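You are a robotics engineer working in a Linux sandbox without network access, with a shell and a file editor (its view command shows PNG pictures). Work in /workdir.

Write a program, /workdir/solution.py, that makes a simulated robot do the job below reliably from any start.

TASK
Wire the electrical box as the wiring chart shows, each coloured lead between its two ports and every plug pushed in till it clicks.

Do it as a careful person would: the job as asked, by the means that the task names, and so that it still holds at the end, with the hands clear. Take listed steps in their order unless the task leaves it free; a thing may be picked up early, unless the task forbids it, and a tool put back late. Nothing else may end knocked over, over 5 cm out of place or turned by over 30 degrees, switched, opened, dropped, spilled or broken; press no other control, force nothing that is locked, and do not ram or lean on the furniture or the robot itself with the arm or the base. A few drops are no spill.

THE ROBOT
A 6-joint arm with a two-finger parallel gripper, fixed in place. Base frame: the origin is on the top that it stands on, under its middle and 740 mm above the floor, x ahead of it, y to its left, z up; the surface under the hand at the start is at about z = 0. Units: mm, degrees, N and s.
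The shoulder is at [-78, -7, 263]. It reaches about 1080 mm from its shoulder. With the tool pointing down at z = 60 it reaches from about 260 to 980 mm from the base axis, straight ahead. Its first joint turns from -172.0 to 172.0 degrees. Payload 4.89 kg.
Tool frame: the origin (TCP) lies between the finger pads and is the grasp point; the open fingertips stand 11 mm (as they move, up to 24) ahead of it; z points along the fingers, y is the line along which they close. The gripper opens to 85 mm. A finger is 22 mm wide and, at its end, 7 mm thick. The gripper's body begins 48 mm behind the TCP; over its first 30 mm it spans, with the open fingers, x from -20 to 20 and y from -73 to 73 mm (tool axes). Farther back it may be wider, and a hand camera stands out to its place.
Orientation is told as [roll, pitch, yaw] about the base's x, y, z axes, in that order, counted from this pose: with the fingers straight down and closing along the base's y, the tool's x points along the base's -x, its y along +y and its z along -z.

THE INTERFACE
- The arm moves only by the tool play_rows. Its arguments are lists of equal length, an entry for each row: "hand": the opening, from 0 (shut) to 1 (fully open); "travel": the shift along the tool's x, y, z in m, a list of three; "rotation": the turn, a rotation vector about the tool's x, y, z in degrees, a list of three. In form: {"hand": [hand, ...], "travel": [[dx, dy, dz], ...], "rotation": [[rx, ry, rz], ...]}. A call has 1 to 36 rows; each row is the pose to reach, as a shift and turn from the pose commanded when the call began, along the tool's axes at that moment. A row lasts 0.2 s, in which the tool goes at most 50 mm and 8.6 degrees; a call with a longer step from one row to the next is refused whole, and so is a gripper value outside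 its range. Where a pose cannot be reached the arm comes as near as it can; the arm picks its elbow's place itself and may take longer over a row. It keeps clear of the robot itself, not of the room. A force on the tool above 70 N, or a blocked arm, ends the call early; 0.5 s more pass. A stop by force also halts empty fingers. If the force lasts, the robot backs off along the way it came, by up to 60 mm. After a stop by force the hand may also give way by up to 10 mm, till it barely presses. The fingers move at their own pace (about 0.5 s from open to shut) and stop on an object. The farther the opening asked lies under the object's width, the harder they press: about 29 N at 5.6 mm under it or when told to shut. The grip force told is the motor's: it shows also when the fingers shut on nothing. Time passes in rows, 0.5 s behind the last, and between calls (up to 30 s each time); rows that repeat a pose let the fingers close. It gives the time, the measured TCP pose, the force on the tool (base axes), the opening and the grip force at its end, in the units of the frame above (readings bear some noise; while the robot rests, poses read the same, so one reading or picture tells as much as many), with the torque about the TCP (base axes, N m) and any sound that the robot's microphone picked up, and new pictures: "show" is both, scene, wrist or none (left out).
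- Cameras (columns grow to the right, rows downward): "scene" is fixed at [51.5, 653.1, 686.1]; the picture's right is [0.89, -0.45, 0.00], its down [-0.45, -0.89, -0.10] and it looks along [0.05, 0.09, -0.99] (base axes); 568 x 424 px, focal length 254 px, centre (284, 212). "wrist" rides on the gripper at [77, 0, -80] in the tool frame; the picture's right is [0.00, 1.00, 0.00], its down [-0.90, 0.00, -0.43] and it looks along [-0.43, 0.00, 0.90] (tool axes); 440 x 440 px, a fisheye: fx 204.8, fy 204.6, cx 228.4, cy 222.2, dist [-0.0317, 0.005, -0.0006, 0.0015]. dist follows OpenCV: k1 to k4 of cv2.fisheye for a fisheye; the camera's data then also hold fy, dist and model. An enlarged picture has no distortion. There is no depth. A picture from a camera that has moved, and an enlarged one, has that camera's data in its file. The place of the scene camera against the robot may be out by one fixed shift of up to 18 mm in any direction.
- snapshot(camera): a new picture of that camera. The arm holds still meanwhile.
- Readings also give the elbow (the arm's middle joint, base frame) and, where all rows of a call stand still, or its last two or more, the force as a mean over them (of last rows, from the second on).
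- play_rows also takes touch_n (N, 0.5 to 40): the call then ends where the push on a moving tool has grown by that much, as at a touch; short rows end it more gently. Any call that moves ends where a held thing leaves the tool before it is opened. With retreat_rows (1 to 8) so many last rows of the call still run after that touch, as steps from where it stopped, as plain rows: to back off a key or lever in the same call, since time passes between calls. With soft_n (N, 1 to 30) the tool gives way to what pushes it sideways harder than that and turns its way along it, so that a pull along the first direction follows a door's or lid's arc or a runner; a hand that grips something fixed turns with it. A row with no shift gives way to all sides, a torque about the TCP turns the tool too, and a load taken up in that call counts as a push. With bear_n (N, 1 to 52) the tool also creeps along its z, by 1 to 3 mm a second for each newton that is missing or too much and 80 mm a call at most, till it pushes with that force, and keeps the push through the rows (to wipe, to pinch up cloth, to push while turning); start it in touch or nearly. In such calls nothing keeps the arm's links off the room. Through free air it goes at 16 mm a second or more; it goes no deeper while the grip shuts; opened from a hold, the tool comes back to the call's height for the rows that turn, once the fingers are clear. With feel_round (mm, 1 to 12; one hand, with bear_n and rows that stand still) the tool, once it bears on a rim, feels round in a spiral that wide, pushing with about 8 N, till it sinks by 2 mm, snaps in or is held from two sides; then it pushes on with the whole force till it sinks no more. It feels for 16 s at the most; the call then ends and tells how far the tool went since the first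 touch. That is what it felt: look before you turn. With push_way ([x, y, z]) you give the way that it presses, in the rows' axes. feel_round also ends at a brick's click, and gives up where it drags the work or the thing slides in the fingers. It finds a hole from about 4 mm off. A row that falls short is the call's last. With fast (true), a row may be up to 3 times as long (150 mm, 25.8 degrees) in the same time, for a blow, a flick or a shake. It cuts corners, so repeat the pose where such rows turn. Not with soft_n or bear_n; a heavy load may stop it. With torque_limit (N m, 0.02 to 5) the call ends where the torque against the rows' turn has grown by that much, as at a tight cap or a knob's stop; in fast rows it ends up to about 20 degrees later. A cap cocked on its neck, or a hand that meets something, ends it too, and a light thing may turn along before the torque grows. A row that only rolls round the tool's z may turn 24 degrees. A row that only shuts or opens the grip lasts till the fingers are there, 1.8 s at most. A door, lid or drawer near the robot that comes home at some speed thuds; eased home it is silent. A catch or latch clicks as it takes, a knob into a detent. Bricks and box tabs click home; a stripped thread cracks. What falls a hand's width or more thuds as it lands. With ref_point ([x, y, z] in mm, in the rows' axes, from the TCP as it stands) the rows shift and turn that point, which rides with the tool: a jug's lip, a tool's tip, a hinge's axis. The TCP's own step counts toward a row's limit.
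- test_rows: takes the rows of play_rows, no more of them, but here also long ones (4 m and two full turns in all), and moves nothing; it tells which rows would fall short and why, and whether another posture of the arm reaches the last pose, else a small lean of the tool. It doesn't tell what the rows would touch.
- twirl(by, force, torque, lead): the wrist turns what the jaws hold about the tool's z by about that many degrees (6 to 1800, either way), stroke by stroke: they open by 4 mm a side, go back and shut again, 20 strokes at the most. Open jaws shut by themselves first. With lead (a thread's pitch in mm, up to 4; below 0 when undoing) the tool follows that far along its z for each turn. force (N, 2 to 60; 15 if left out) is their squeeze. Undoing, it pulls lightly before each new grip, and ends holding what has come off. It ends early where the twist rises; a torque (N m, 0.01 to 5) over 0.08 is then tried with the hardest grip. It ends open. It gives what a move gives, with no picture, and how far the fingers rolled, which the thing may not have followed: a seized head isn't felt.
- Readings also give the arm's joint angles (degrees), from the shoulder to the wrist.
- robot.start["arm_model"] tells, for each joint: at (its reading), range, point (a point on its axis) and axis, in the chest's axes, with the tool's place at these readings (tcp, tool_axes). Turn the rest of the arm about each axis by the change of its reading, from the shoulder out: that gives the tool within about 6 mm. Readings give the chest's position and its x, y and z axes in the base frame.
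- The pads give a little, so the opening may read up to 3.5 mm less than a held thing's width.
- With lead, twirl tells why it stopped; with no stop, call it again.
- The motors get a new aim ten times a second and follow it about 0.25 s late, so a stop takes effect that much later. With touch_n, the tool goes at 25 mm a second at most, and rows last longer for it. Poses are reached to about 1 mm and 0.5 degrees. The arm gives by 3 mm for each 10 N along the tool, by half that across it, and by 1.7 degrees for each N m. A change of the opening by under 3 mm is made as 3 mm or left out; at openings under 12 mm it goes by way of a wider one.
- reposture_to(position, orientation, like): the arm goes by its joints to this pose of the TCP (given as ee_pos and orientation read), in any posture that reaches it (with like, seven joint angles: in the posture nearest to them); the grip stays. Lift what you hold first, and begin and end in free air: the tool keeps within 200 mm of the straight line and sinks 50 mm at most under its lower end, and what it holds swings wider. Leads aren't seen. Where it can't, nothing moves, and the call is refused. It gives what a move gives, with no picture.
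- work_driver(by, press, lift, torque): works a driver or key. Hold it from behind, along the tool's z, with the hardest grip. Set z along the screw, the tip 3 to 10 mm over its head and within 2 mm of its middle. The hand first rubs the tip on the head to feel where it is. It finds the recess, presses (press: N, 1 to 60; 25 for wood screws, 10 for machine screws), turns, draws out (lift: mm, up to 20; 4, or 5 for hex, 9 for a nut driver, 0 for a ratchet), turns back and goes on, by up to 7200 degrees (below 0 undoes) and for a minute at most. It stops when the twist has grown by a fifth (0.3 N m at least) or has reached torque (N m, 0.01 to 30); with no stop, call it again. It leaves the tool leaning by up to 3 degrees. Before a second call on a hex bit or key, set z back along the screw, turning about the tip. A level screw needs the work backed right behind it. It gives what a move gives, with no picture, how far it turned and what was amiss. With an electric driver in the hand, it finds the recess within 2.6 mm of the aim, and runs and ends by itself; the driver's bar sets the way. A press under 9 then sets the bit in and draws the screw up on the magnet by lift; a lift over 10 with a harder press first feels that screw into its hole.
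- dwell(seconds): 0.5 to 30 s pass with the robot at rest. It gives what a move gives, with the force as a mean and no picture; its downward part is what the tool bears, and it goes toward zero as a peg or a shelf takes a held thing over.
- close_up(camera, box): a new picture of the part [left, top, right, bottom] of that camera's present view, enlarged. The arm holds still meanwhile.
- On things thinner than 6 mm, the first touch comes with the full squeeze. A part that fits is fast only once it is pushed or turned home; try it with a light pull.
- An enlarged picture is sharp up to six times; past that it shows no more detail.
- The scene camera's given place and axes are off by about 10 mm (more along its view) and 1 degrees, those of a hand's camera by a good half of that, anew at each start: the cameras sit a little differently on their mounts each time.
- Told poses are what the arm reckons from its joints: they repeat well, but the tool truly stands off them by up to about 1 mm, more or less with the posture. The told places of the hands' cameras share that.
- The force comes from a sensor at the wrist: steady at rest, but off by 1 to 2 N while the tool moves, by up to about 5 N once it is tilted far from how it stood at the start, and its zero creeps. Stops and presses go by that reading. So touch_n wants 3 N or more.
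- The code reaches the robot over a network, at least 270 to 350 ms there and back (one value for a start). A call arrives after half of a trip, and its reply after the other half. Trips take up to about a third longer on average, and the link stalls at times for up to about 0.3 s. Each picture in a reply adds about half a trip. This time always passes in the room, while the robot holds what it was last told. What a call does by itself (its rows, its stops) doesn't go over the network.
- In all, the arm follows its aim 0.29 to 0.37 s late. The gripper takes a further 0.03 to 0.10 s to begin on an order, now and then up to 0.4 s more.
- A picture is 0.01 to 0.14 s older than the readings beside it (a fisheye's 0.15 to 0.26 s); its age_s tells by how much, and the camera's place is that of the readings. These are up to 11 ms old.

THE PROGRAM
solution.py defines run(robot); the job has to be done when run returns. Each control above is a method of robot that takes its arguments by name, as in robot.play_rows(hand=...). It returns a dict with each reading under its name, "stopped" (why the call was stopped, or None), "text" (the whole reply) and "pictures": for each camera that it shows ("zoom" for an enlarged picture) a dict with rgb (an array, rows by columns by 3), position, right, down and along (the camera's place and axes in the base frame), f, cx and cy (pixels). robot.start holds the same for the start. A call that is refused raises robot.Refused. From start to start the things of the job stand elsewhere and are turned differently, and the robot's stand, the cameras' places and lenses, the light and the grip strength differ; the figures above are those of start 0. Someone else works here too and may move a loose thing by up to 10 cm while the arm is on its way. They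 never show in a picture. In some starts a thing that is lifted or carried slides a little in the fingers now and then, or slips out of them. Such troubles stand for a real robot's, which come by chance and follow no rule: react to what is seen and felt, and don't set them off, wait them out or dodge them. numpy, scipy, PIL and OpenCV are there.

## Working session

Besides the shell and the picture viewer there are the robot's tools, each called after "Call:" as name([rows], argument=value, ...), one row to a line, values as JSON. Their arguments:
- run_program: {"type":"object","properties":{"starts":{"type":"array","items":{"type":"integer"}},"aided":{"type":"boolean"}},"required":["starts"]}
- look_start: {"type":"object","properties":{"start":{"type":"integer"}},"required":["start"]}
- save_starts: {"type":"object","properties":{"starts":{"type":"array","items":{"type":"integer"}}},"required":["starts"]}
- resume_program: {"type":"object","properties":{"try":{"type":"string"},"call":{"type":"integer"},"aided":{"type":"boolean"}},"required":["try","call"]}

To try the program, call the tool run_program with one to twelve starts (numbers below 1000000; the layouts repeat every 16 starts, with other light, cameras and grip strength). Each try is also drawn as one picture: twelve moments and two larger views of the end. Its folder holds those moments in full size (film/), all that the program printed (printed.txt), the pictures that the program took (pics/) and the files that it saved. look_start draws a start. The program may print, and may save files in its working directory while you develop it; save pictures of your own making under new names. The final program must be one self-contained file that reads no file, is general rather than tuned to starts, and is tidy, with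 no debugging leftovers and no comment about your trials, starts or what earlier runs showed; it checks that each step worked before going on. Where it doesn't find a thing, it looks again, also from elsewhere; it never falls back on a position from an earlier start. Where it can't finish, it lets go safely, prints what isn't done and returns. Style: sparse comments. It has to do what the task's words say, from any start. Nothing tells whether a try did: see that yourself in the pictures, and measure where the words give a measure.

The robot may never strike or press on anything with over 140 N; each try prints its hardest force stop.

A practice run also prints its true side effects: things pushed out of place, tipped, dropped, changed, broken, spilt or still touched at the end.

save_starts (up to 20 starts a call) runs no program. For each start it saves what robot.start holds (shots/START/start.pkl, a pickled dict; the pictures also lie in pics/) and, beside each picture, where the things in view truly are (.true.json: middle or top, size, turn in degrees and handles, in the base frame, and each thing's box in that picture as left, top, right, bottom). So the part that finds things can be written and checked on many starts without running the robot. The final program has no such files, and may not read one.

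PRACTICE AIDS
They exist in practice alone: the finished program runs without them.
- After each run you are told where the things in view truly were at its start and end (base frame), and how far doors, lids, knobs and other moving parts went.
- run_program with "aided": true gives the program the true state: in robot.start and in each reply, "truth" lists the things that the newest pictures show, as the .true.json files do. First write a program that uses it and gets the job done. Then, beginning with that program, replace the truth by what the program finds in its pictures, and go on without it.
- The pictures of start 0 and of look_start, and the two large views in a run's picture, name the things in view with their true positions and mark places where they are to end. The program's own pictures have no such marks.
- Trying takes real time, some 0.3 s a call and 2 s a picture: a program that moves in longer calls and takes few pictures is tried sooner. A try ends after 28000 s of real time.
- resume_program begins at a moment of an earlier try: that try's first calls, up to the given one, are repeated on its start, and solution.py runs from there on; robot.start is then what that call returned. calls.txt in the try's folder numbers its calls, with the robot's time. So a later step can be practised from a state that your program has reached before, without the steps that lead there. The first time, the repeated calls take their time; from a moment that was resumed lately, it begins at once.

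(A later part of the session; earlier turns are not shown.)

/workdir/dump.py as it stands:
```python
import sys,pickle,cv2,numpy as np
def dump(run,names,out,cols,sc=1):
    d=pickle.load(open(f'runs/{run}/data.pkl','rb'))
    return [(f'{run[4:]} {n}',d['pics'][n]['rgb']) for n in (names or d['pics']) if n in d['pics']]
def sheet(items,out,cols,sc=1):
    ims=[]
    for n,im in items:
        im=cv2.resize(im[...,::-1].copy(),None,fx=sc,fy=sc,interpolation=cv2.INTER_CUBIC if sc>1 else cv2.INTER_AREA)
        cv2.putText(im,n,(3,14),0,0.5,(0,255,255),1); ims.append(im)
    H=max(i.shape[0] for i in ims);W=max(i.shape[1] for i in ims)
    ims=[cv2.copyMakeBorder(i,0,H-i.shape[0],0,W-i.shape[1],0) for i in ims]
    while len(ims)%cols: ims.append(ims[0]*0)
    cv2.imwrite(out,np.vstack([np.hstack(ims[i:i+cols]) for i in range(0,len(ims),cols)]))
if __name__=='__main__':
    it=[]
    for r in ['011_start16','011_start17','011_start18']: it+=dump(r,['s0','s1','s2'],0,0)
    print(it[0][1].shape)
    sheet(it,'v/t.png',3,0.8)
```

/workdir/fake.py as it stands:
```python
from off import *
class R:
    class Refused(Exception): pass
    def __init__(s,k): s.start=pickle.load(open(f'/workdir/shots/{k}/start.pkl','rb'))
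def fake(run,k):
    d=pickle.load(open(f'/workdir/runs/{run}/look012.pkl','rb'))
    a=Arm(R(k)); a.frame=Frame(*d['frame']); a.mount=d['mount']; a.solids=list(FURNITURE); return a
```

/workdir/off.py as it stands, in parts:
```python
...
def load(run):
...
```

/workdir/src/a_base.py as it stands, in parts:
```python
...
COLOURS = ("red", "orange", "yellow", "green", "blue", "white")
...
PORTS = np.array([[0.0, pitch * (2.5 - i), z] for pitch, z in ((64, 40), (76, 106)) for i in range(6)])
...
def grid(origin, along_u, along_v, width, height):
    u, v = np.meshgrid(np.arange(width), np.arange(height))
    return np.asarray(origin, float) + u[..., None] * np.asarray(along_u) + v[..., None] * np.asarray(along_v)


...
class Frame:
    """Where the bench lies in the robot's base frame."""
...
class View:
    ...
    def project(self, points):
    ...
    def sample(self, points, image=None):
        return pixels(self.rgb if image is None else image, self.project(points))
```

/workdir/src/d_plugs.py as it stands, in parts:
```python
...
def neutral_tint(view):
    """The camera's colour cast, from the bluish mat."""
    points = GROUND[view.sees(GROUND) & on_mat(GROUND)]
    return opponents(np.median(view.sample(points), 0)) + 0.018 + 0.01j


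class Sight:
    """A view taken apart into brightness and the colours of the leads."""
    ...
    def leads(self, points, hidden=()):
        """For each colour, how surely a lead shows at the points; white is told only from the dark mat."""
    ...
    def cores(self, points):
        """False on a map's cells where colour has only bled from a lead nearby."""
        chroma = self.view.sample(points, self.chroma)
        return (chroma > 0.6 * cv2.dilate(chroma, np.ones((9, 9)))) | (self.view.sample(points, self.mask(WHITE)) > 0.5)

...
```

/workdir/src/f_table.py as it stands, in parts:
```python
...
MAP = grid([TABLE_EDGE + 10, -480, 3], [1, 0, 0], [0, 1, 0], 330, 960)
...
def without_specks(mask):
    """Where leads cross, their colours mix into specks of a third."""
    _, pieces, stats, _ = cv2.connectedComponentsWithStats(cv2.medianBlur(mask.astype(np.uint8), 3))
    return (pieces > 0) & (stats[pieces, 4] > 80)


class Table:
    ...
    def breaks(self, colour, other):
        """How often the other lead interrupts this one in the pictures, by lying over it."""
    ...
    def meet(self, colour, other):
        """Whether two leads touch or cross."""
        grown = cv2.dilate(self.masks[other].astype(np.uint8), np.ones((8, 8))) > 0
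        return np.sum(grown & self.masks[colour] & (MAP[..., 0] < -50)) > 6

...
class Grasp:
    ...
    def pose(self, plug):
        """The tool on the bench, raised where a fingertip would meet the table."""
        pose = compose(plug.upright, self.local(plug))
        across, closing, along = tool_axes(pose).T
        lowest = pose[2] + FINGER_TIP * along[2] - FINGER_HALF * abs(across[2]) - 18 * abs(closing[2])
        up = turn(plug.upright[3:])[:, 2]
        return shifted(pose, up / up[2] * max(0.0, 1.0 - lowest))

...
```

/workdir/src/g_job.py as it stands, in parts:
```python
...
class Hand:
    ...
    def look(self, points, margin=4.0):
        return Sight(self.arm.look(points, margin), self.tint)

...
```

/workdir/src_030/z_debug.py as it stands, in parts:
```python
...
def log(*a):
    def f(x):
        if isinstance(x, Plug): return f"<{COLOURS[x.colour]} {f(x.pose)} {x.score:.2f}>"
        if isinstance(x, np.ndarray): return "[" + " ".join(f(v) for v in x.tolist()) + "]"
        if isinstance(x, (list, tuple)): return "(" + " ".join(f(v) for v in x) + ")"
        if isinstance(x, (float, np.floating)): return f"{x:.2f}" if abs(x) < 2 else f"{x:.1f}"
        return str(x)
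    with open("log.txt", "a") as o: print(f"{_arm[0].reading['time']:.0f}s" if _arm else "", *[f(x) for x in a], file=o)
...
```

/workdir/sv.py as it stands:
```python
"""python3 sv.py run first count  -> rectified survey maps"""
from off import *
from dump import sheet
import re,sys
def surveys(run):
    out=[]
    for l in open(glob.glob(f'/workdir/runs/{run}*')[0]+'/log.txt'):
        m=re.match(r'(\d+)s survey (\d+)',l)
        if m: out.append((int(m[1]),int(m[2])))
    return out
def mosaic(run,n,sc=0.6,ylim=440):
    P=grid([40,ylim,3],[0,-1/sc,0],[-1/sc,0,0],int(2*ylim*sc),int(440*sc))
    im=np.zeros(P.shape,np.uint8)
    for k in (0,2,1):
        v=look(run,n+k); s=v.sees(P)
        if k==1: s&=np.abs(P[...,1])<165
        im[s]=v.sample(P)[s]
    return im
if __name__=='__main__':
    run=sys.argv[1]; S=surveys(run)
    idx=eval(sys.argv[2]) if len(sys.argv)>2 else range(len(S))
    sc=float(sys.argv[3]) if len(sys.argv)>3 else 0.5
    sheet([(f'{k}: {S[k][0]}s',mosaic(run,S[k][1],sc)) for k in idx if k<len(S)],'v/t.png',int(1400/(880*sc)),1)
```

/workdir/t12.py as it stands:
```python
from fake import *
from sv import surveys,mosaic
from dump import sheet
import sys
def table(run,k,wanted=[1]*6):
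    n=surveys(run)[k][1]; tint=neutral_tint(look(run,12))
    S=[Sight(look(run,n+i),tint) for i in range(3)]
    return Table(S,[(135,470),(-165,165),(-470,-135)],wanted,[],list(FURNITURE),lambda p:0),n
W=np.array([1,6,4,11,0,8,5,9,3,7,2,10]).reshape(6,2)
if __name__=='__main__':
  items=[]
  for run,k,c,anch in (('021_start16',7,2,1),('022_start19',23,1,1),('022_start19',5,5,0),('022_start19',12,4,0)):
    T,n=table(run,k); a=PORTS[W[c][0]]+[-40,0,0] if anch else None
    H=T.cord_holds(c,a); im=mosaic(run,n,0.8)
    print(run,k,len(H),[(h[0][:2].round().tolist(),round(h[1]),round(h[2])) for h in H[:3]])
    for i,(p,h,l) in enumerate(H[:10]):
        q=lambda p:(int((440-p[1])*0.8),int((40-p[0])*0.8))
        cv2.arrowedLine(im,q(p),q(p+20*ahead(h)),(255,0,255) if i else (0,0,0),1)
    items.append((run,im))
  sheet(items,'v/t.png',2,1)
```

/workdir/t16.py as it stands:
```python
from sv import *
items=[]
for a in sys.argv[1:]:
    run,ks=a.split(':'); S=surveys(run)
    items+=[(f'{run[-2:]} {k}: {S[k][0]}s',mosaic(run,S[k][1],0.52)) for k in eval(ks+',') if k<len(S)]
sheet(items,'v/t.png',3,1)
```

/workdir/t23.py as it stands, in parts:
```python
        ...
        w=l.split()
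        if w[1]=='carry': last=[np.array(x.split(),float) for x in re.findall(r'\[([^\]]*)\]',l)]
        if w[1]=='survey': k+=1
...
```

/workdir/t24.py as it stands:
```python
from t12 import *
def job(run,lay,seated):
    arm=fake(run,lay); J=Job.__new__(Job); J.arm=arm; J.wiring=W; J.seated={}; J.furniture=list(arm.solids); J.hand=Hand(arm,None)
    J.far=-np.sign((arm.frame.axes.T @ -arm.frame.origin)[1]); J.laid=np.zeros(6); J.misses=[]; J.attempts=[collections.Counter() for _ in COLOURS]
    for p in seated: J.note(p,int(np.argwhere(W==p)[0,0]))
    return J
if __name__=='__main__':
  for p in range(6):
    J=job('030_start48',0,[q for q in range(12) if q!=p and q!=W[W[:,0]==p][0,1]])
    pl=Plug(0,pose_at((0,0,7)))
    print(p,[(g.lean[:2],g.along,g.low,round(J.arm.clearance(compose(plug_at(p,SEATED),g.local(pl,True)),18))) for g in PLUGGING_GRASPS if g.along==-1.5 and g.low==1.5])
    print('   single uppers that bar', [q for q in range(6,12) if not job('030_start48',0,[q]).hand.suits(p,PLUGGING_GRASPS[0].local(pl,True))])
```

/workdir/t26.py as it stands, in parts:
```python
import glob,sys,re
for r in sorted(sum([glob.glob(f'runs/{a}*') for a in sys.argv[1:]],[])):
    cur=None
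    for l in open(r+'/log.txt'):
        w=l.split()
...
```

View /workdir/v/t.png

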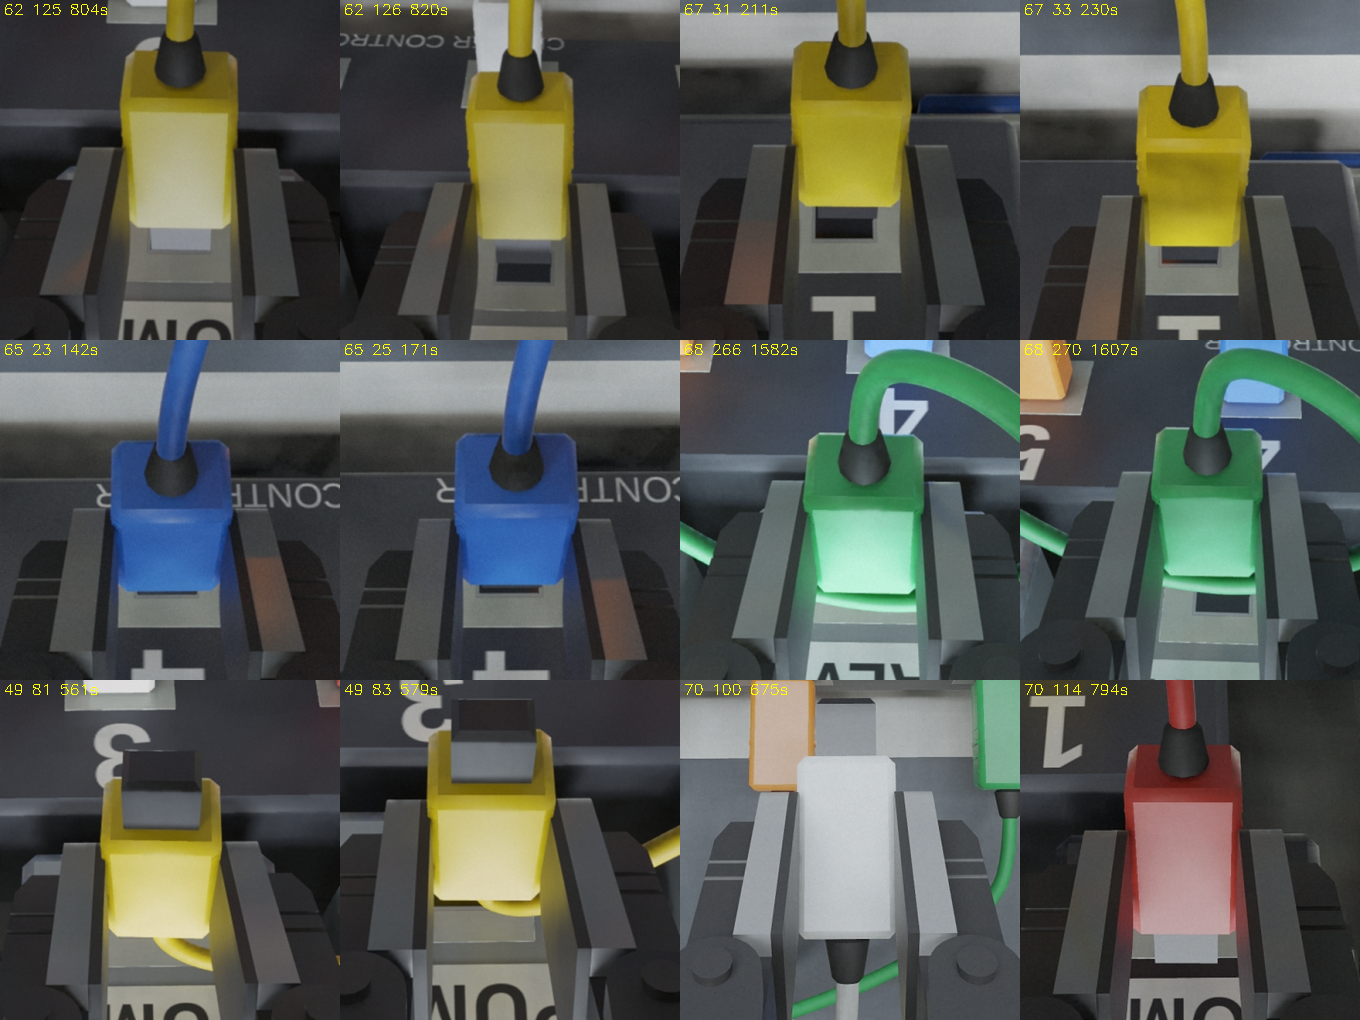

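```bash
cd /workdir && cat > t27.py <<'E'
from t12 import *
import re
items=[];n=0
for r in sorted(sum([glob.glob(f'runs/{a}*') for a in sys.argv[1:]],[])):
    run=os.path.basename(r); S=surveys(run); k=-1; last=None; tint=neutral_tint(look(run,12))
    for l in open(r+'/log.txt'):
        w=l.split()
        if w[1]=='carry': last=[np.array(x.split(),float) for x in re.findall(r'\[([^\]]*)\]',l)]
        if w[1]=='grasp': g=l.strip()
        if w[1]=='survey': k+=1
        if w[1]=='SEATED' and int(w[2])<6 and k+1<len(S) and last[1][2]>300:
            p=int(w[2]); c=int(np.argwhere(W==p)[0,0]); side=np.sign(last[2][3])
            P=grid([-10,PORTS[p,1]-250*side,3],[0,side,0],[-1,0,0],500,330)
            m=np.max([(s:=Sight(look(run,S[k+1][1]+i),tint)).leads(P)[c]*s.cores(P) for i in range(3)],0)>0.5
            v,u=np.nonzero(without_specks(m)[:300]); n+=1
            good=((v>180)&(v<270)&(u>280)).sum()>200
            if not good:
                print(run,k,re.sub(r'\.\d+','',g)[:75],'|',[x.round().astype(int).tolist() for x in (last[0],last[2])])
                items+=[(f'{run[-2:]} {kk} {COLOURS[c]}',mosaic(run,S[kk][1],0.4,430)[8:156]) for kk in (k,k+1)]
print(n); sheet(items,'v/t.png',4,1)
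E
python3 t27.py 029 030 031
```

```text
029_start52 2 176s grasp 30 <orange [-93 153 7 7 0 -0] 0> <orange [-94 153 7 7 1 -0] 0> 0 | [[-90, 102, 280, 7], [-222, -235, 390, -60]]
029_start52 3 238s grasp 38 <yellow [-59 -155 6 6 0 -0] 0> <yellow [-59 -155 7 6 1 -0] 0> | [[-90, -206, 280, 7], [-222, 21, 390, -60]]
029_start53 3 237s grasp 38 <green [-34 311 6 5 0 -0] 0> <green [-35 312 7 5 0 -0] 0> 0 ( | [[-90, 254, 280, 4], [-198, -51, 390, 60]]
029_start56 4 319s grasp 44 <blue [-164 -105 7 -10 0 -0] 0> <blue [-164 -105 7 -10 1 -0]  | [[-124, -59, 280, -10], [-222, 107, 390, 60]]
029_start56 6 406s grasp 59 <orange [-43 -82 7 -19 0 0] 0> <orange [-43 -82 7 -19 0 -1] 0 | [[-90, -82, 280, -19], [-198, 43, 390, 60]]
029_start57 4 309s grasp 45 <green [-58 169 7 -2 0 0] 0> <green [-58 169 7 -2 0 0] 0> 0 ( | [[-90, 216, 280, -2], [-222, -21, 390, 60]]
029_start58 0 53s grasp 15 <green [-25 162 6 4 0 0] 0> <green [-25 162 7 4 1 0] 0> 0 (0 3 | [[-90, 214, 280, 4], [-222, -21, 390, 60]]
029_start58 3 239s grasp 38 <red [-225 58 6 -3 0 0] 0> <red [-226 57 7 -4 1 0] 0> 0 (0 35 | [[-190, 109, 280, -4], [-222, 235, 390, 60]]
029_start59 7 385s grasp 67 <orange [-58 120 6 15 0 -0] 0> <orange [-58 120 7 15 1 -0] 0> | [[-90, 73, 280, 15], [-222, -235, 390, -60]]
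030_start49 4 302s grasp <yellow [-52 -128 7 14 1 -0] 0> 0 (0 35 0) -1 1 [0 0 45] | [[-90, -125, 280, 10], [-198, 44, 390, -60]]
030_start60 2 175s grasp <red [-125 196 7 -27 1 -0] 0> 0 (0 35 0) -1 1 [0 0 45] | [[-90, 170, 280, -19], [-198, 212, 390, 60]]
030_start61 11 568s grasp <orange [-64 -50 7 20 1 1] 0> 2 (0 41 0) -6 5 [0 0 45] | [[-94, -20, 280, 21], [-198, 53, 390, 60]]
030_start62 1 81s grasp <red [-150 142 7 -12 1 -0] 0> 0 (0 29 0) -1 1 [0 0 45] | [[-123, 195, 280, -12], [-220, 251, 390, 90]]
030_start63 1 112s grasp <blue [-104 -172 7 13 1 -0] 0> 0 (0 35 0) -1 1 [0 0 45] | [[-90, -155, 280, 9], [-198, -148, 390, -60]]
031_start49 3 212s grasp <yellow [-51 -128 7 13 1 0] 0> 0 (0 35 0) -1 1 [0 0 45] | [[-90, -126, 280, 9], [-198, 44, 390, -60]]
031_start62 3 240s grasp <orange [-81 -50 7 11 1 -0] 0> 0 (0 35 0) -1 1 [0 0 45] | [[-90, -6, 280, 11], [-220, 59, 390, 90]]
031_start63 3 250s grasp <blue [-104 -172 7 13 1 -0] 0> 0 (0 35 0) -1 1 [0 0 45] | [[-90, -155, 280, 9], [-198, -148, 390, -60]]
031_start66 6 416s grasp <green [-105 280 7 9 1 -2] 0> 0 (0 35 0) -1 1 [0 0 45] | [[-90, 249, 280, 7], [-198, -44, 390, 60]]
031_start70 5 340s grasp <blue [-125 -176 7 20 1 -0] 0> 0 (0 35 0) -1 1 [0 0 45] | [[-90, -158, 280, 15], [-198, -148, 390, -60]]
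205
```

View /workdir/v/t.png

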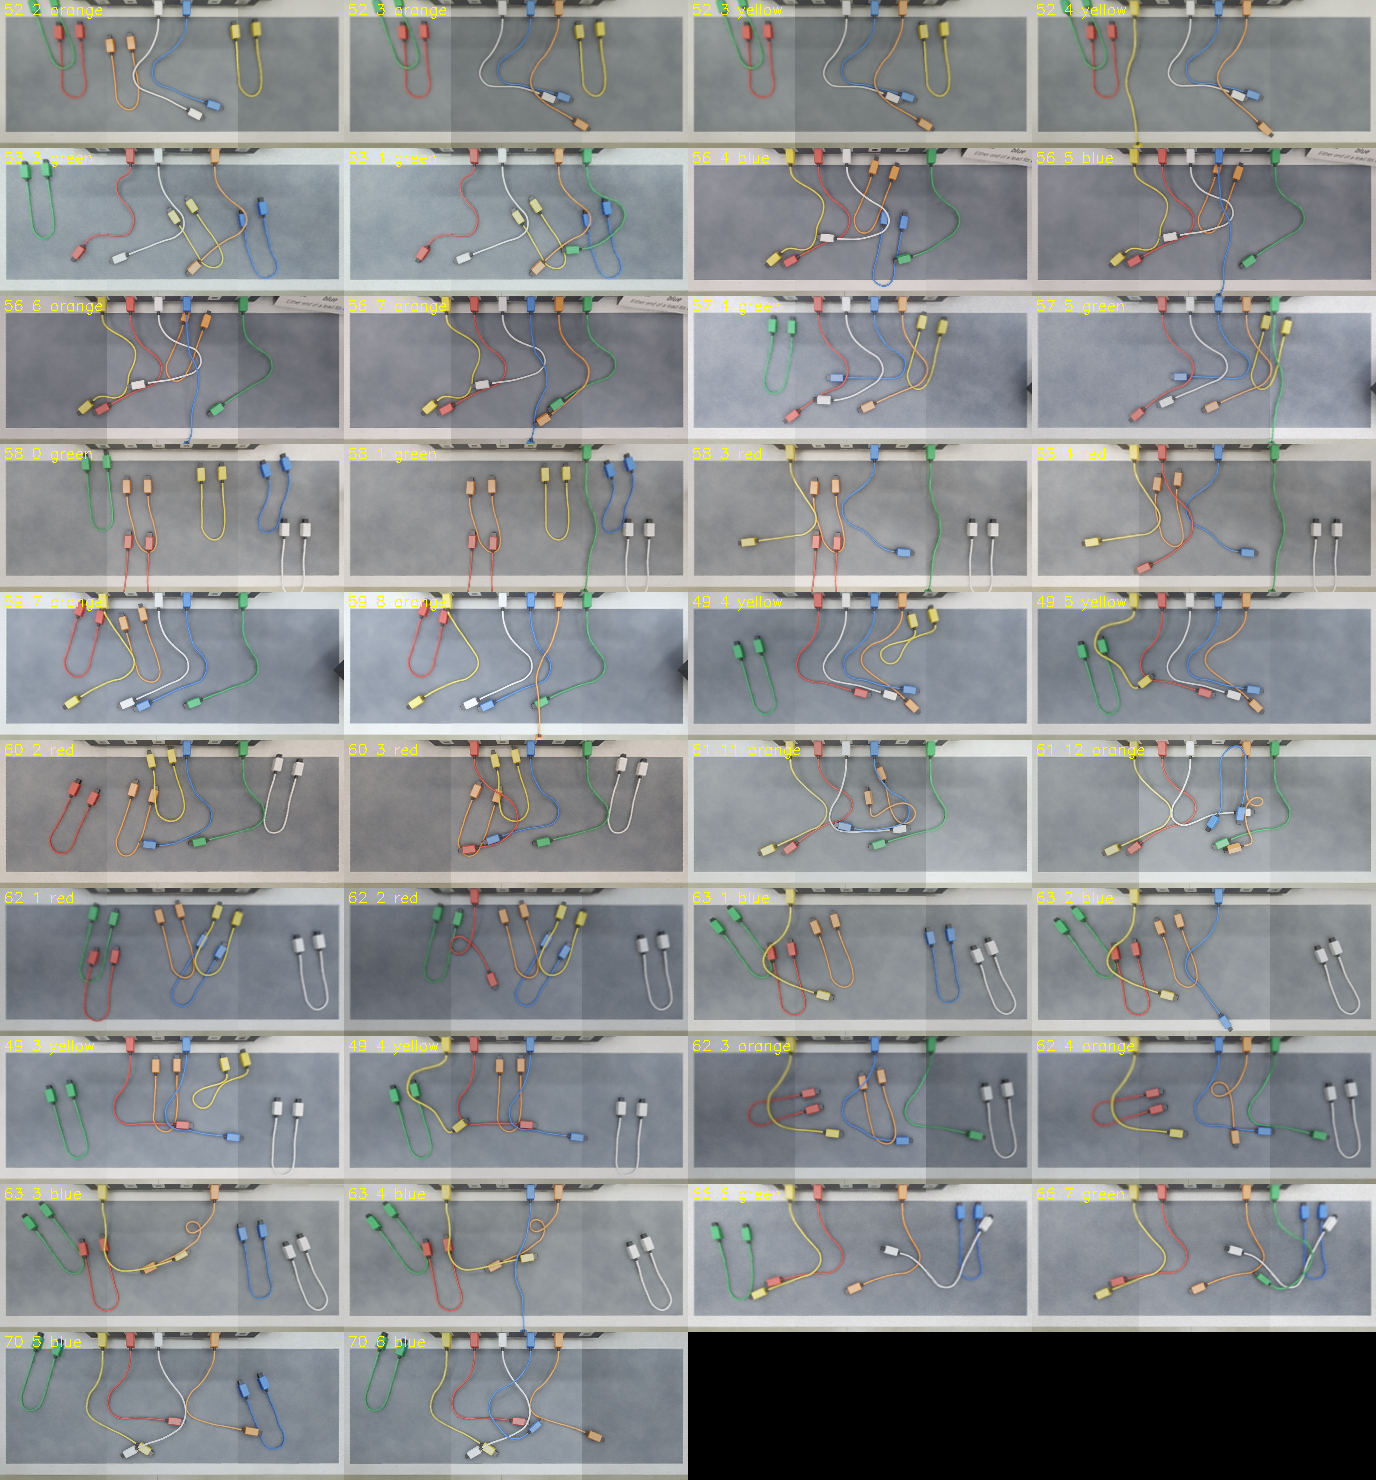

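```bash
cd /workdir && cat > t28.py <<'E'
from t12 import *
import re,collections
items=[];C=collections.Counter()
for r in sorted(sum([glob.glob(f'runs/{a}*') for a in sys.argv[1:]],[])):
    run=os.path.basename(r); S=surveys(run); k=-1; last=None
    fr=Frame(*pickle.load(open(r+'/look012.pkl','rb'))['frame']); base=fr.axes.T@-fr.origin
    for l in open(r+'/log.txt'):
        w=l.split()
        if w[1]=='carry': last=[np.array(x.split(),float) for x in re.findall(r'\[([^\]]*)\]',l)]
        if w[1]=='grasp': g=re.search(r'\(.*\)',l)[0]; col=re.search(r'<(\w+)',l)[1]
        if w[1]=='survey': k+=1
        if w[1]=='SEATED' and int(w[2])<6 and k+1<len(S) and last[1][2]>300:
            p=int(w[2]); side=np.sign(last[2][3]); near=side==np.sign(base[1])
            key=('near' if near else 'far',abs(last[2][3]),last[2][2],round((last[2][1]-PORTS[p,1])*side),g.split()[0])
            C[key]+=1
            if abs(last[2][3])!=60 or near or key[3]!=149 and 0: items.append((f'{run[-2:]} {col} {key}'.replace("np.float64",""),mosaic(run,S[k+1][1],0.4,430)[8:156]))
for k in sorted(C): print([str(x) for x in k],C[k])
sheet(items[:40],'v/t.png',4,1)
E
python3 t28.py 030 031
```

```text
['far', '60.0', '360.0', '83', '(0'] 10
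['far', '60.0', '390.0', '116', '(0'] 23
['far', '60.0', '390.0', '149', '(0'] 79
['far', '60.0', '390.0', '149', '(180'] 7
['near', '30.0', '390.0', '132', '(0'] 2
['near', '60.0', '360.0', '83', '(0'] 2
['near', '60.0', '390.0', '116', '(0'] 1
['near', '60.0', '390.0', '149', '(0'] 6
['near', '90.0', '390.0', '155', '(0'] 3
```

View /workdir/v/t.png

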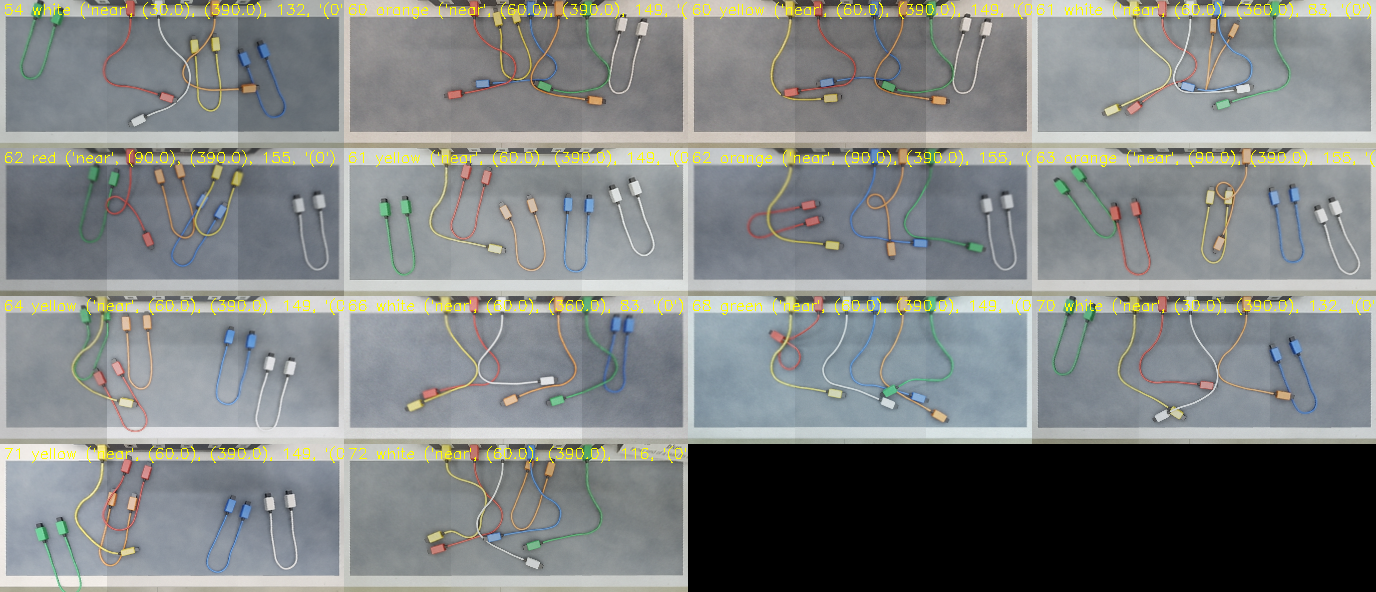

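```bash
cd /workdir && grep -B3 "STOP out" runs/031_start63/log.txt runs/031_start68/log.txt runs/031_start62/log.txt | cut -c15-260 | sed 's/\.[0-9]*//g'; grep -A4 "grasp <red" runs/031_start68/log.txt | head -5| cut -c1-220| sed 's/\.[0-9]*//g'; grep -h -B3 "no way to carry" runs/031_*/log.txt | grep grasp | sed 's/\.[0-9]*//g'; python3 t16.py 031_start68:3,4,5 031_start70:9,11,12,13,15,18,24,27,39,46,56 031_start61:13,14,15,16
```

```text
62/logtxt-412s nearer 61 <white [-113 -362 6 10 1 -0] 0>
62/logtxt-418s width 18 [0 -0 1 0 0 -0] [0 0 1]
62/logtxt-418s TROUBLE there is no way to carry the plug
62/logtxt:421s STOP out of reach [-113 -359 28 10 0 -10] [-114 -358 28 10 -0 -8] [0 -1 2]
62/logtxt:422s STOP out of reach [-113 -362 37 10 0 0] [-113 -356 29 10 -0 -8] [0 -0 0]
234s grasp <red [-60 280 7 2 0 0] 0> 0 (0 35 0) -1 5 [0 0 45]
234s nearer 37 <red [-60 280 6 2 -0 0] 0>
239s width 17 [-0 -0 -0 0 -0 0] [0 3 -0]
239s carry [-90 228 280 2] [-90 228 390 2] [-197 -53 390 -60] [-197 -53 340 -60] [-195 96 170 -48] [-100 96 70 0] [-44 96 47 0]
262s held 38 [0 0 0 0 0 -0] (0 0 0) 17
377s grasp <white [-122 -311 7 10 1 0] 0> 2 (0 0 0) 0 1 [0 0 45]
412s grasp <white [-113 -362 7 10 0 -0] 0> 2 (0 0 -10) 0 1 [-1 7 44]
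452s grasp <green [-73 -178 11 33 1 64] 0> 3 (0 15 -10) 0 1 [0 0 45]
956s grasp <red [-82 203 8 58 -7 -1] 0> 2 (0 0 0) 0 5 [0 0 45]
1131s grasp <red [-81 201 7 60 -5 -1] 0> 2 (0 15 0) 0 5 [0 0 45]
1315s grasp <white [-247 38 9 -60 -2 121] 0> 0 (0 29 0) -1 1 [0 0 45]
```

View /workdir/v/t.png

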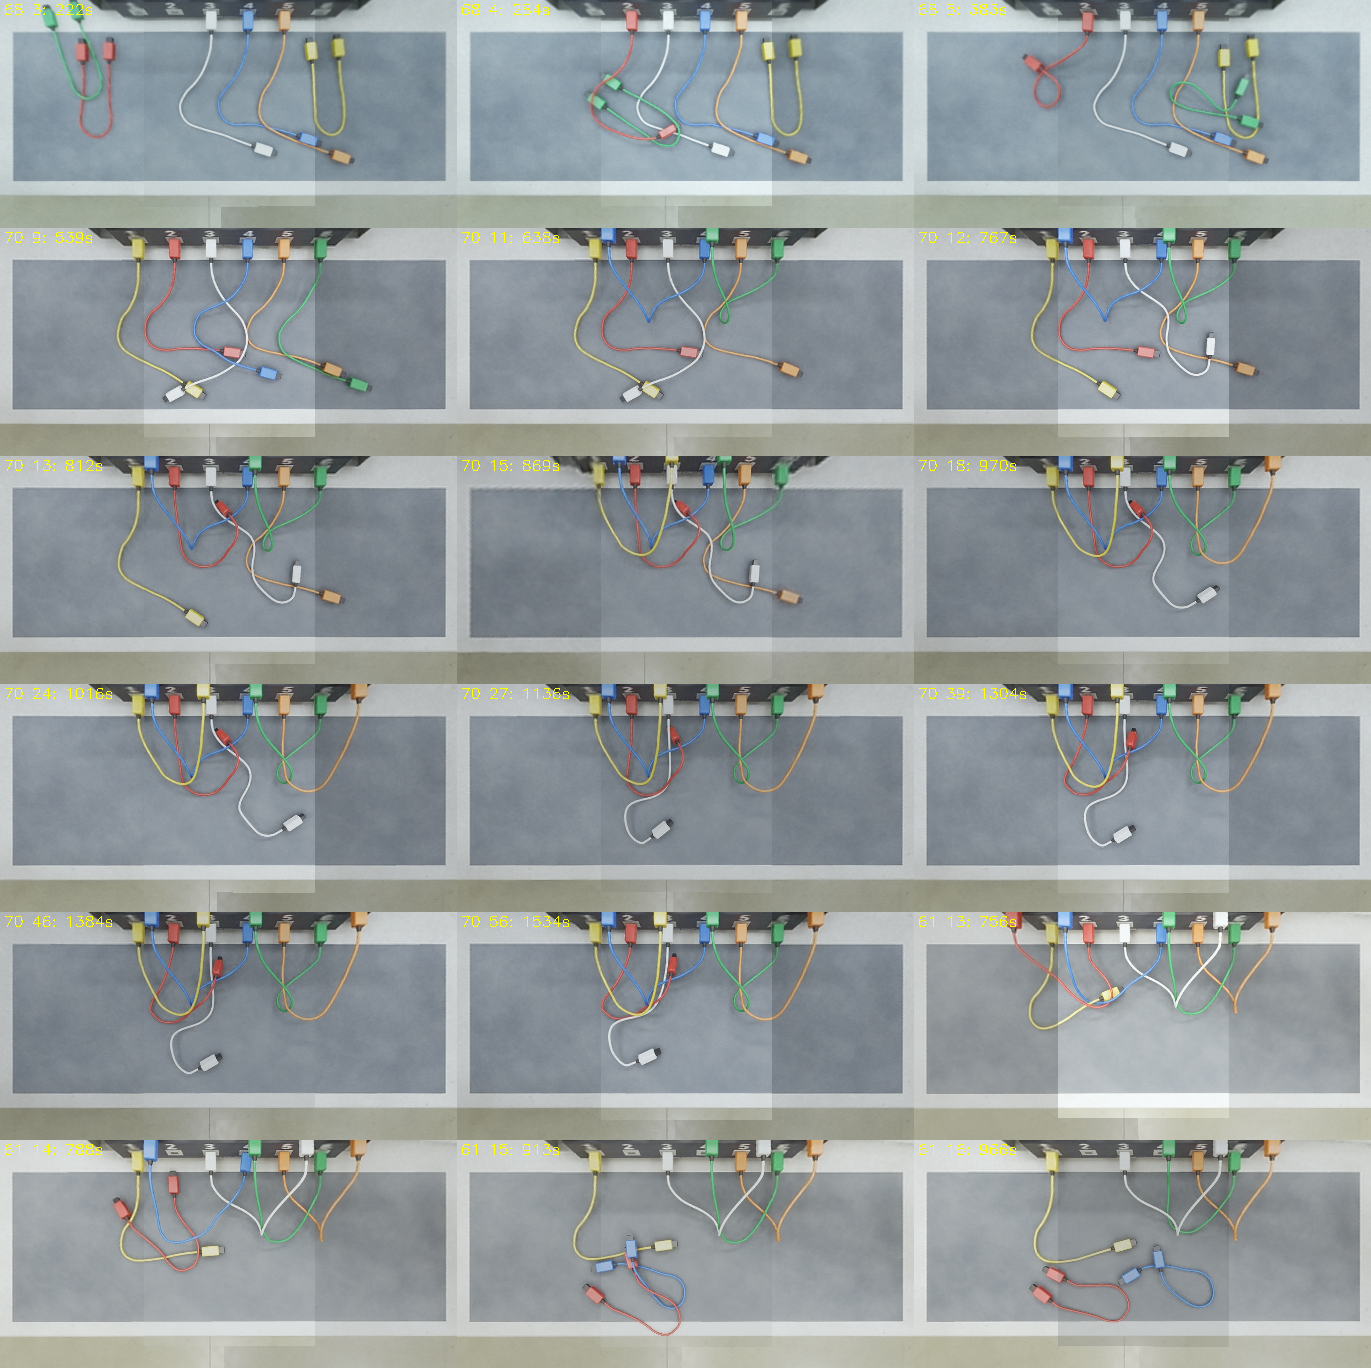

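```bash
cd /workdir && grep -E "costs|next|carry|grasp" runs/031_start61/log.txt | awk '$1+0>=540 && $1+0<790' | cut -c1-200 | sed 's/\.[0-9][0-9]//g'; grep costs runs/031_start68/log.txt | head -5; python3 - <<'E'
import glob,re,collections
C=collections.Counter(); F=[]
for r in sorted(glob.glob('/workdir/runs/029*')+glob.glob('/workdir/runs/03*')):
    n=0
    for l in open(r+'/log.txt'):
        w=l.split()
        if w[1]=='grasp': n=0; g=re.search(r'\((\d+) (\S+) \S+\) (\S+) (\S+)',l)
        if w[1]=='push': n+=1
        if w[1]=='press' and 'snap' in l: F.append(float(w[3][1:]))
        if w[1]=='SEATED': C[g[1],g[4],n]+=1
        if w[1]=='TROUBLE' and n: C[g[1],g[4],'fail']+=1; n=0
for k in sorted(C,key=str): print(k,C[k])
import numpy as np; print(np.percentile(F,[0,10,50,90,100]))
E
python3 t16.py 031_start61:7,8,9,10,11,12
```

```text
552s costs ((red 10.1 1 ) (orange 5.2 0 ) (yellow 14.5 1 ) (white 13.4 1 ))
552s next <orange [-226.6 66.8 7.0 114.3 0 0] 0> 11
563s grasp <orange [-226.5 65.6 9.5 114.4 1 0] 0> 4.9 (0 29 0) -1 5.2 [0 0 45.0]
569s carry [-204.2 18.0 100.0 114.6] [-120.0 -190.0 143.5 0] [-79.0 -190.0 123.5 0] [-44.0 -190.0 113.5 0]
609s costs ((red 10.1 1 ) (yellow 3.8 0 ) (white 12.4 1 ))
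609s next <yellow [-190.1 68.8 7.0 -96.1 0 0] 0> 8
620s grasp <yellow [-190.8 67.8 12.7 -90.7 0 17.0] 0> 4.1 (0 -30 0) 0 5.2 [0 0 45.0]
631s carry [-176.9 95.2 80.0 -91.6] [-220.0 15.0 80.0 -85.0] [-220.0 15.0 40.0 -85.0] [-220.0 15.0 30.0 -85.0]
652s costs ((red 20.4 2 ) (yellow 4.2 0 ) (white 2.5 0 ))
652s next <white [-278.4 32.5 7.0 153.0 0 0] 1> 10
666s grasp <white [-279.2 33.2 7.1 152.7 1 -0] 0> 1 (0 29 0) -1 5.2 [0 0 45.0]
672s carry [-240.8 33.1 100.0 152.7] [-120.0 -114.0 143.5 0] [-79.0 -114.0 123.5 0] [-44.0 -114.0 113.5 0]
702s costs ((red 0 0 ) (yellow 4.1 0 ))
702s next <red [-232.6 39.5 7.0 -200.8 0 0] 0> 6
716s grasp <red [-233.1 39.9 7.2 159.1 1 -1] 0> 0 (0 29 0) -1 1 [0 0 45.0]
722s carry [-208.4 56.4 100.0 159.6] [-120.0 190.0 143.5 0] [-79.0 190.0 123.5 0] [-44.0 190.0 113.5 0]
756s costs ((yellow 1 0 ))
756s next <yellow [-116.3 63.3 7.0 -60.9 0 0] 0> 8
765s grasp <yellow [-118.5 60.6 11.3 -65.0 -17.2 1] 0> 5.2 (0 0 0) -13 5.2 [0 0 45.0]
771s carry [-118.8 60.8 115.0 -65.7] [-175.8 140.2 115.0 -65.7] [-195.0 70.0 80.0 -65.0] [-195.0 70.0 40.0 -65.0] [-195.0 70.0 30.0 -65.0]
788s costs ((red 0 0 ))
788s next <red [-46.8 106.1 7.0 3.0 0 0] 1> 1
40s costs ((red 5.6 0 ) (orange 3.0 0 ) (yellow 7.9 0 ) (green 12.1 1 ) (blue 1.28 0 ) (white 3.6 0 ))
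98s costs ((red 5.1 0 ) (orange 0.48 0 ) (yellow 7.9 0 ) (green 9.6 1 ) (white 3.0 0 ))
160s costs ((red 0.86 0 ) (yellow 3.4 0 ) (green 4.6 0 ) (white 0.08 0 ))
222s costs ((red 0.43 0 ) (yellow 3.0 0 ) (green 4.6 0 ))
284s costs ((yellow 7.6 0 ) (green 1.34 0 ))
('0', '1.50', 'fail') 10
('0', '1.50', 1) 271
('0', '1.50', 2) 8
('0', '1.50', 3) 2
('0', '1.50', 4) 2
('0', '5.2', 'fail') 7
('0', '5.2', 1) 87
('0', '5.2', 2) 1
('0', '5.2', 3) 10
('0', '5.2', 5) 1
('180', '1.50', 'fail') 3
('180', '1.50', 1) 15
('180', '1.50', 3) 1
('180', '1.50', 4) 1
('180', '1.50', 5) 2
('180', '5.2', 'fail') 4
('180', '5.2', 5) 1
[-21.4 -18.5 -17.7 -16.8 -12.1]
```

View /workdir/v/t.png

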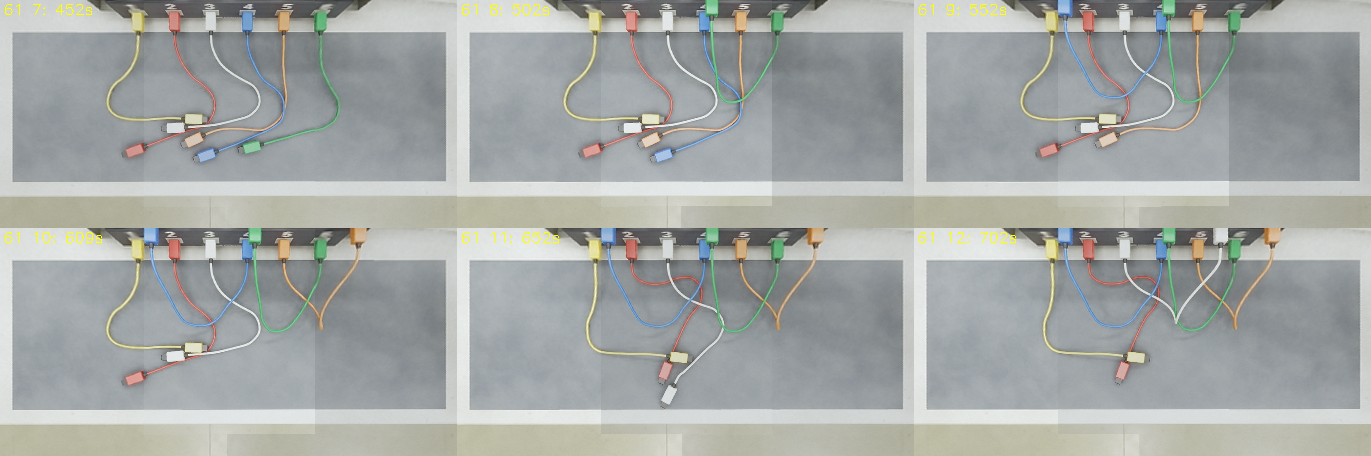

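```bash
cd /workdir && cat > t29.py <<'E'
from t24 import *
items=[]
for run,k,wanted,a,b,c in (('031_start68',3,[2,0,2,2,0,0],0,3,(-90,270)),('031_start68',0,[2]*6,0,3,(-90,270)),('031_start61',12,[1,0,1,0,0,0],0,2,(-200,30)),('031_start61',0,[2]*6,1,2,(-170,-20))):
    T,n=table(run,k,wanted); print(run,k,T.breaks(a,b),T.breaks(b,a),T.meet(a,b),T.meet(b,a),[(p.colour,p.pose[[0,1,3]].round()) for p in T.plugs if p.colour in(a,b)])
    P=grid([c[0]+80,c[1]+80,3],[0,-0.5,0],[-0.5,0,0],320,320)
    s=min(T.sights,key=lambda s:np.linalg.norm(s.view.project(np.array([*c,3.]))-len(s.light)/2))
    items.append((run,s.view.sample(P)))
    uv=(P[...,:2]-MAP[0,0,:2]).round().astype(int); im=np.zeros((320,320,3),np.uint8)
    im[...,0]=255*T.masks[a][uv[...,1],np.clip(uv[...,0],0,329)]; im[...,1]=255*T.masks[b][uv[...,1],np.clip(uv[...,0],0,329)]
    items.append(('',im))
sheet(items,'v/t.png',4,1)
E
python3 t29.py
```

```text
031_start68 3 1 1 True True [(np.int64(0), array([-62., 280.,   2.])), (np.int64(0), array([-59., 228.,  -3.])), (np.int64(3), array([  4., 342.,  17.])), (np.int64(3), array([ 18., 292.,  17.]))]
031_start68 0 1 2 True True [(np.int64(0), array([-61., 280.,   5.])), (np.int64(0), array([-59., 227.,   3.])), (np.int64(3), array([  4., 342.,  17.])), (np.int64(3), array([ 18., 292.,  17.]))]
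031_start61 12 0 0 True False [(np.int64(0), array([ -2., 105.,  -2.])), (np.int64(2), array([ -4., 171.,  -6.]))]
031_start61 0 1 1 True True [(np.int64(1), array([-51., -60.,  -5.])), (np.int64(1), array([-47.,  -8.,  -5.])), (np.int64(2), array([-164.,  -61.,  -27.])), (np.int64(2), array([-142.,  -16.,  -30.]))]
```

View /workdir/v/t.png

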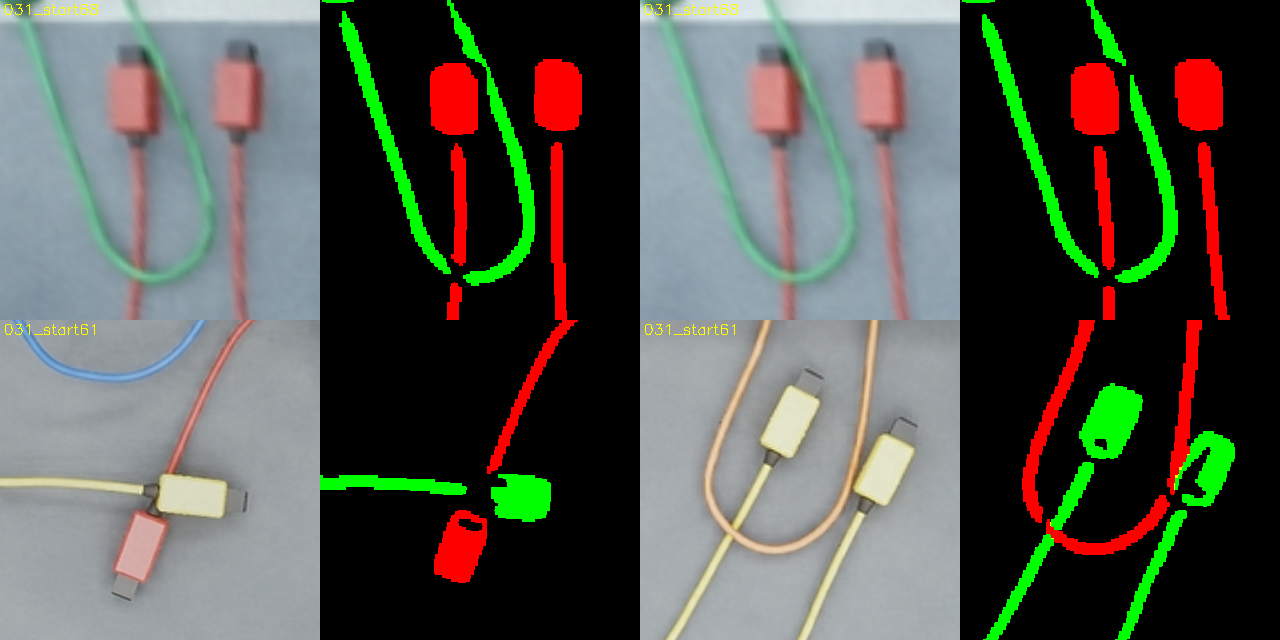

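```bash
cd /workdir && python3 - <<'E'
import glob,re,collections
for r in sorted(glob.glob('/workdir/runs/029*')+glob.glob('/workdir/runs/03*')):
    P=[];H=[]
    for l in open(r+'/log.txt'):
        w=l.split()
        if w[1]=='grasp': P=[];H=[]; g=re.search(r'\((\d+) (\S+) \S+\) (\S+) (\S+)',l); col=re.search(r'<(\w+)',l)[1]
        if w[1]=='push': P.append(w[2])
        if w[1]=='press': P[-1]+='>'+w[2]
        if w[1]=='held': v=[float(x) for x in re.search(r'\[([^\]]*)\]',l)[1].split()]; H.append(f'{w[2]}:x{v[0]:.1f} z{v[2]:.1f} p{v[4]:.0f} s{l.split("(")[1][:4]}')
        if w[1]=='SEATED' and len(P)>1: print(r[14:17],r[-2:],col,w[2],g[1],g[2],g[4],*P,'|',*H[:2])
E
```

```text
029 51 blue 7 180 -35 1.50 -25.5 -27.5 -27.7 -27.8 -22.2>-16.6 | 154:x1.5 z-3.1 p1 s0.31 155:x-0.1 z-0.0 p-0 s0.41
029 53 yellow 8 0 35 1.50 -25.6 -18.6>-15.2 | 88:x0.6 z0.4 p0 s0.41 89:x0.2 z-0.3 p0 s0.42
029 57 yellow 0 0 35 1.50 -23.4 -19.2>-15.0 | 54:x0.4 z-0.2 p0 s0.50 55:x-0.2 z-0.2 p-0 s0.49
029 57 white 10 0 35 1.50 -24.4 -19.2>-15.2 | 73:x0.1 z-0.3 p-0 s0.57 74:x-0.2 z-0.3 p0 s0.57
029 58 yellow 8 0 35 1.50 -23.8 -19.8>-15.4 | 96:x-0.0 z0.0 p0 s0.39 97:x-0.2 z0.1 p0 s0.45
030 49 white 10 0 35 5.2 -18.8>-16.3 -19.2>-18.2 -19.3>-14.8 | 113:x1.2 z-0.5 p0 s0.58 114:x-0.4 z0.1 p-1 s0.57
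030 49 yellow 8 0 29 1.50 -18.3>-15.8 -18.9>-17.9 -19.2>-14.0 | 168:x1.1 z-0.5 p0 s0.42 169:x-0.1 z-0.0 p-1 s0.44
030 54 yellow 0 0 41 5.2 -18.1>-16.3 -18.3>-17.5 -17.2>-12.8 | 46:x21.4 z11.9 p17 s0.15 47:x0.6 z-0.4 p-1 s0.53
030 54 white 10 180 -35 1.50 -20.2>-17.7 -20.6>-17.7 -26.5 -20.8>-16.1 | 128:x0.6 z-0.7 p0 s0.39 129:x0.0 z-0.0 p0 s0.37
030 61 blue 3 0 29 5.2 -18.0>-14.7 -18.2>-17.3 -18.2>-13.6 | 106:x-0.0 z-1.9 p0 s0.48 107:x0.6 z-0.4 p1 s0.47
030 62 red 1 0 29 1.50 -18.5>-15.4 -19.5>-17.9 -18.0>-15.6 -18.5>-13.8 | 21:x0.9 z-2.2 p6 s0.53 22:x-0.1 z-0.1 p-0 s0.52
030 62 red 6 0 35 1.50 -24.4 -24.3 -19.9>-15.0 | 248:x-1.1 z-0.8 p-0 s0.43 249:x0.0 z-0.2 p-0 s0.46
030 63 red 1 0 35 5.2 -18.9>-17.1 -19.2>-17.9 -18.6>-14.3 | 39:x0.9 z-0.6 p2 s0.50 40:x-0.1 z-0.2 p-1 s0.49
030 63 white 10 0 35 5.2 -18.6>-16.0 -19.5>-16.8 -19.4>-14.9 | 117:x-0.4 z-0.2 p-1 s0.56 118:x-1.0 z0.0 p-1 s0.57
030 63 red 6 0 35 5.2 -19.5>-16.8 -20.1>-18.6 -26.5 -26.0 -19.6>-15.0 | 303:x0.6 z-0.7 p1 s0.40 304:x0.5 z0.3 p2 s0.41
030 65 blue 3 0 41 5.2 -18.9>-17.0 -19.3>-18.5 -19.5>-14.9 | 32:x-0.1 z0.3 p6 s0.51 33:x0.3 z-0.3 p0 s0.53
030 65 red 1 180 -41 1.50 -26.9 -26.9 -22.4>-15.9 | 50:x-0.1 z-0.1 p0 s0.42 51:x0.2 z-0.1 p-0 s0.42
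030 65 red 6 0 35 5.2 -18.6>-17.3 -18.8>-17.5 -18.3>-14.1 | 101:x0.2 z-0.2 p0 s0.47 102:x-1.0 z-0.2 p-1 s0.47
030 65 white 10 0 35 5.2 -19.6>-17.8 -19.7>-18.3 -19.2>-14.6 | 133:x0.5 z-0.7 p0 s0.57 134:x-1.0 z-0.2 p0 s0.58
030 66 white 10 180 -41 5.2 -24.4 -26.3 -24.8 -26.2 -20.0>-15.5 | 217:x-0.1 z-0.4 p-0 s0.40 218:x0.0 z-0.1 p0 s0.40
031 61 orange 11 0 29 5.2 -23.8 -18.3>-13.9 | 88:x-0.8 z-0.3 p1 s0.44 89:x0.3 z-0.2 p-1 s0.43
031 62 yellow 8 0 41 1.50 -24.7 -25.2 -26.8 -19.9>-15.5 | 134:x-1.6 z0.4 p0 s0.48 135:x-0.1 z-0.1 p0 s0.49
031 63 yellow 0 0 41 5.2 -19.0>-17.2 -18.3>-16.4 -18.9>-14.0 | 29:x0.7 z-0.3 p2 s0.48 30:x0.5 z-0.1 p0 s0.48
031 63 yellow 8 0 35 5.2 -19.1>-16.5 -19.5>-18.4 -18.9>-14.4 | 132:x0.5 z-0.3 p-0 s0.46 133:x-0.7 z-0.2 p-1 s0.43
031 66 yellow 0 180 -52 1.50 -24.2 -24.1 -22.9 -26.9 -19.5>-15.2 | 32:x0.8 z-0.2 p-0 s0.46 33:x-0.3 z-0.1 p0 s0.46
031 68 green 5 0 29 1.50 -22.5 -21.3>-15.1 | 74:x0.6 z-1.2 p1 s0.43 75:x0.2 z-0.0 p-0 s0.43
031 68 orange 11 0 35 1.50 -23.5 -20.5>-15.6 | 141:x-1.0 z0.2 p0 s0.42 142:x0.2 z0.2 p-0 s0.43
031 69 white 10 0 35 1.50 -24.4 -18.8>-14.6 | 72:x0.2 z-0.5 p-0 s0.58 73:x-0.1 z0.0 p0 s0.59
031 70 white 10 0 29 1.50 -26.3 -20.0>-14.9 | 353:x-0.2 z-1.1 p0 s0.54 354:x0.3 z-0.4 p-0 s0.55
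```

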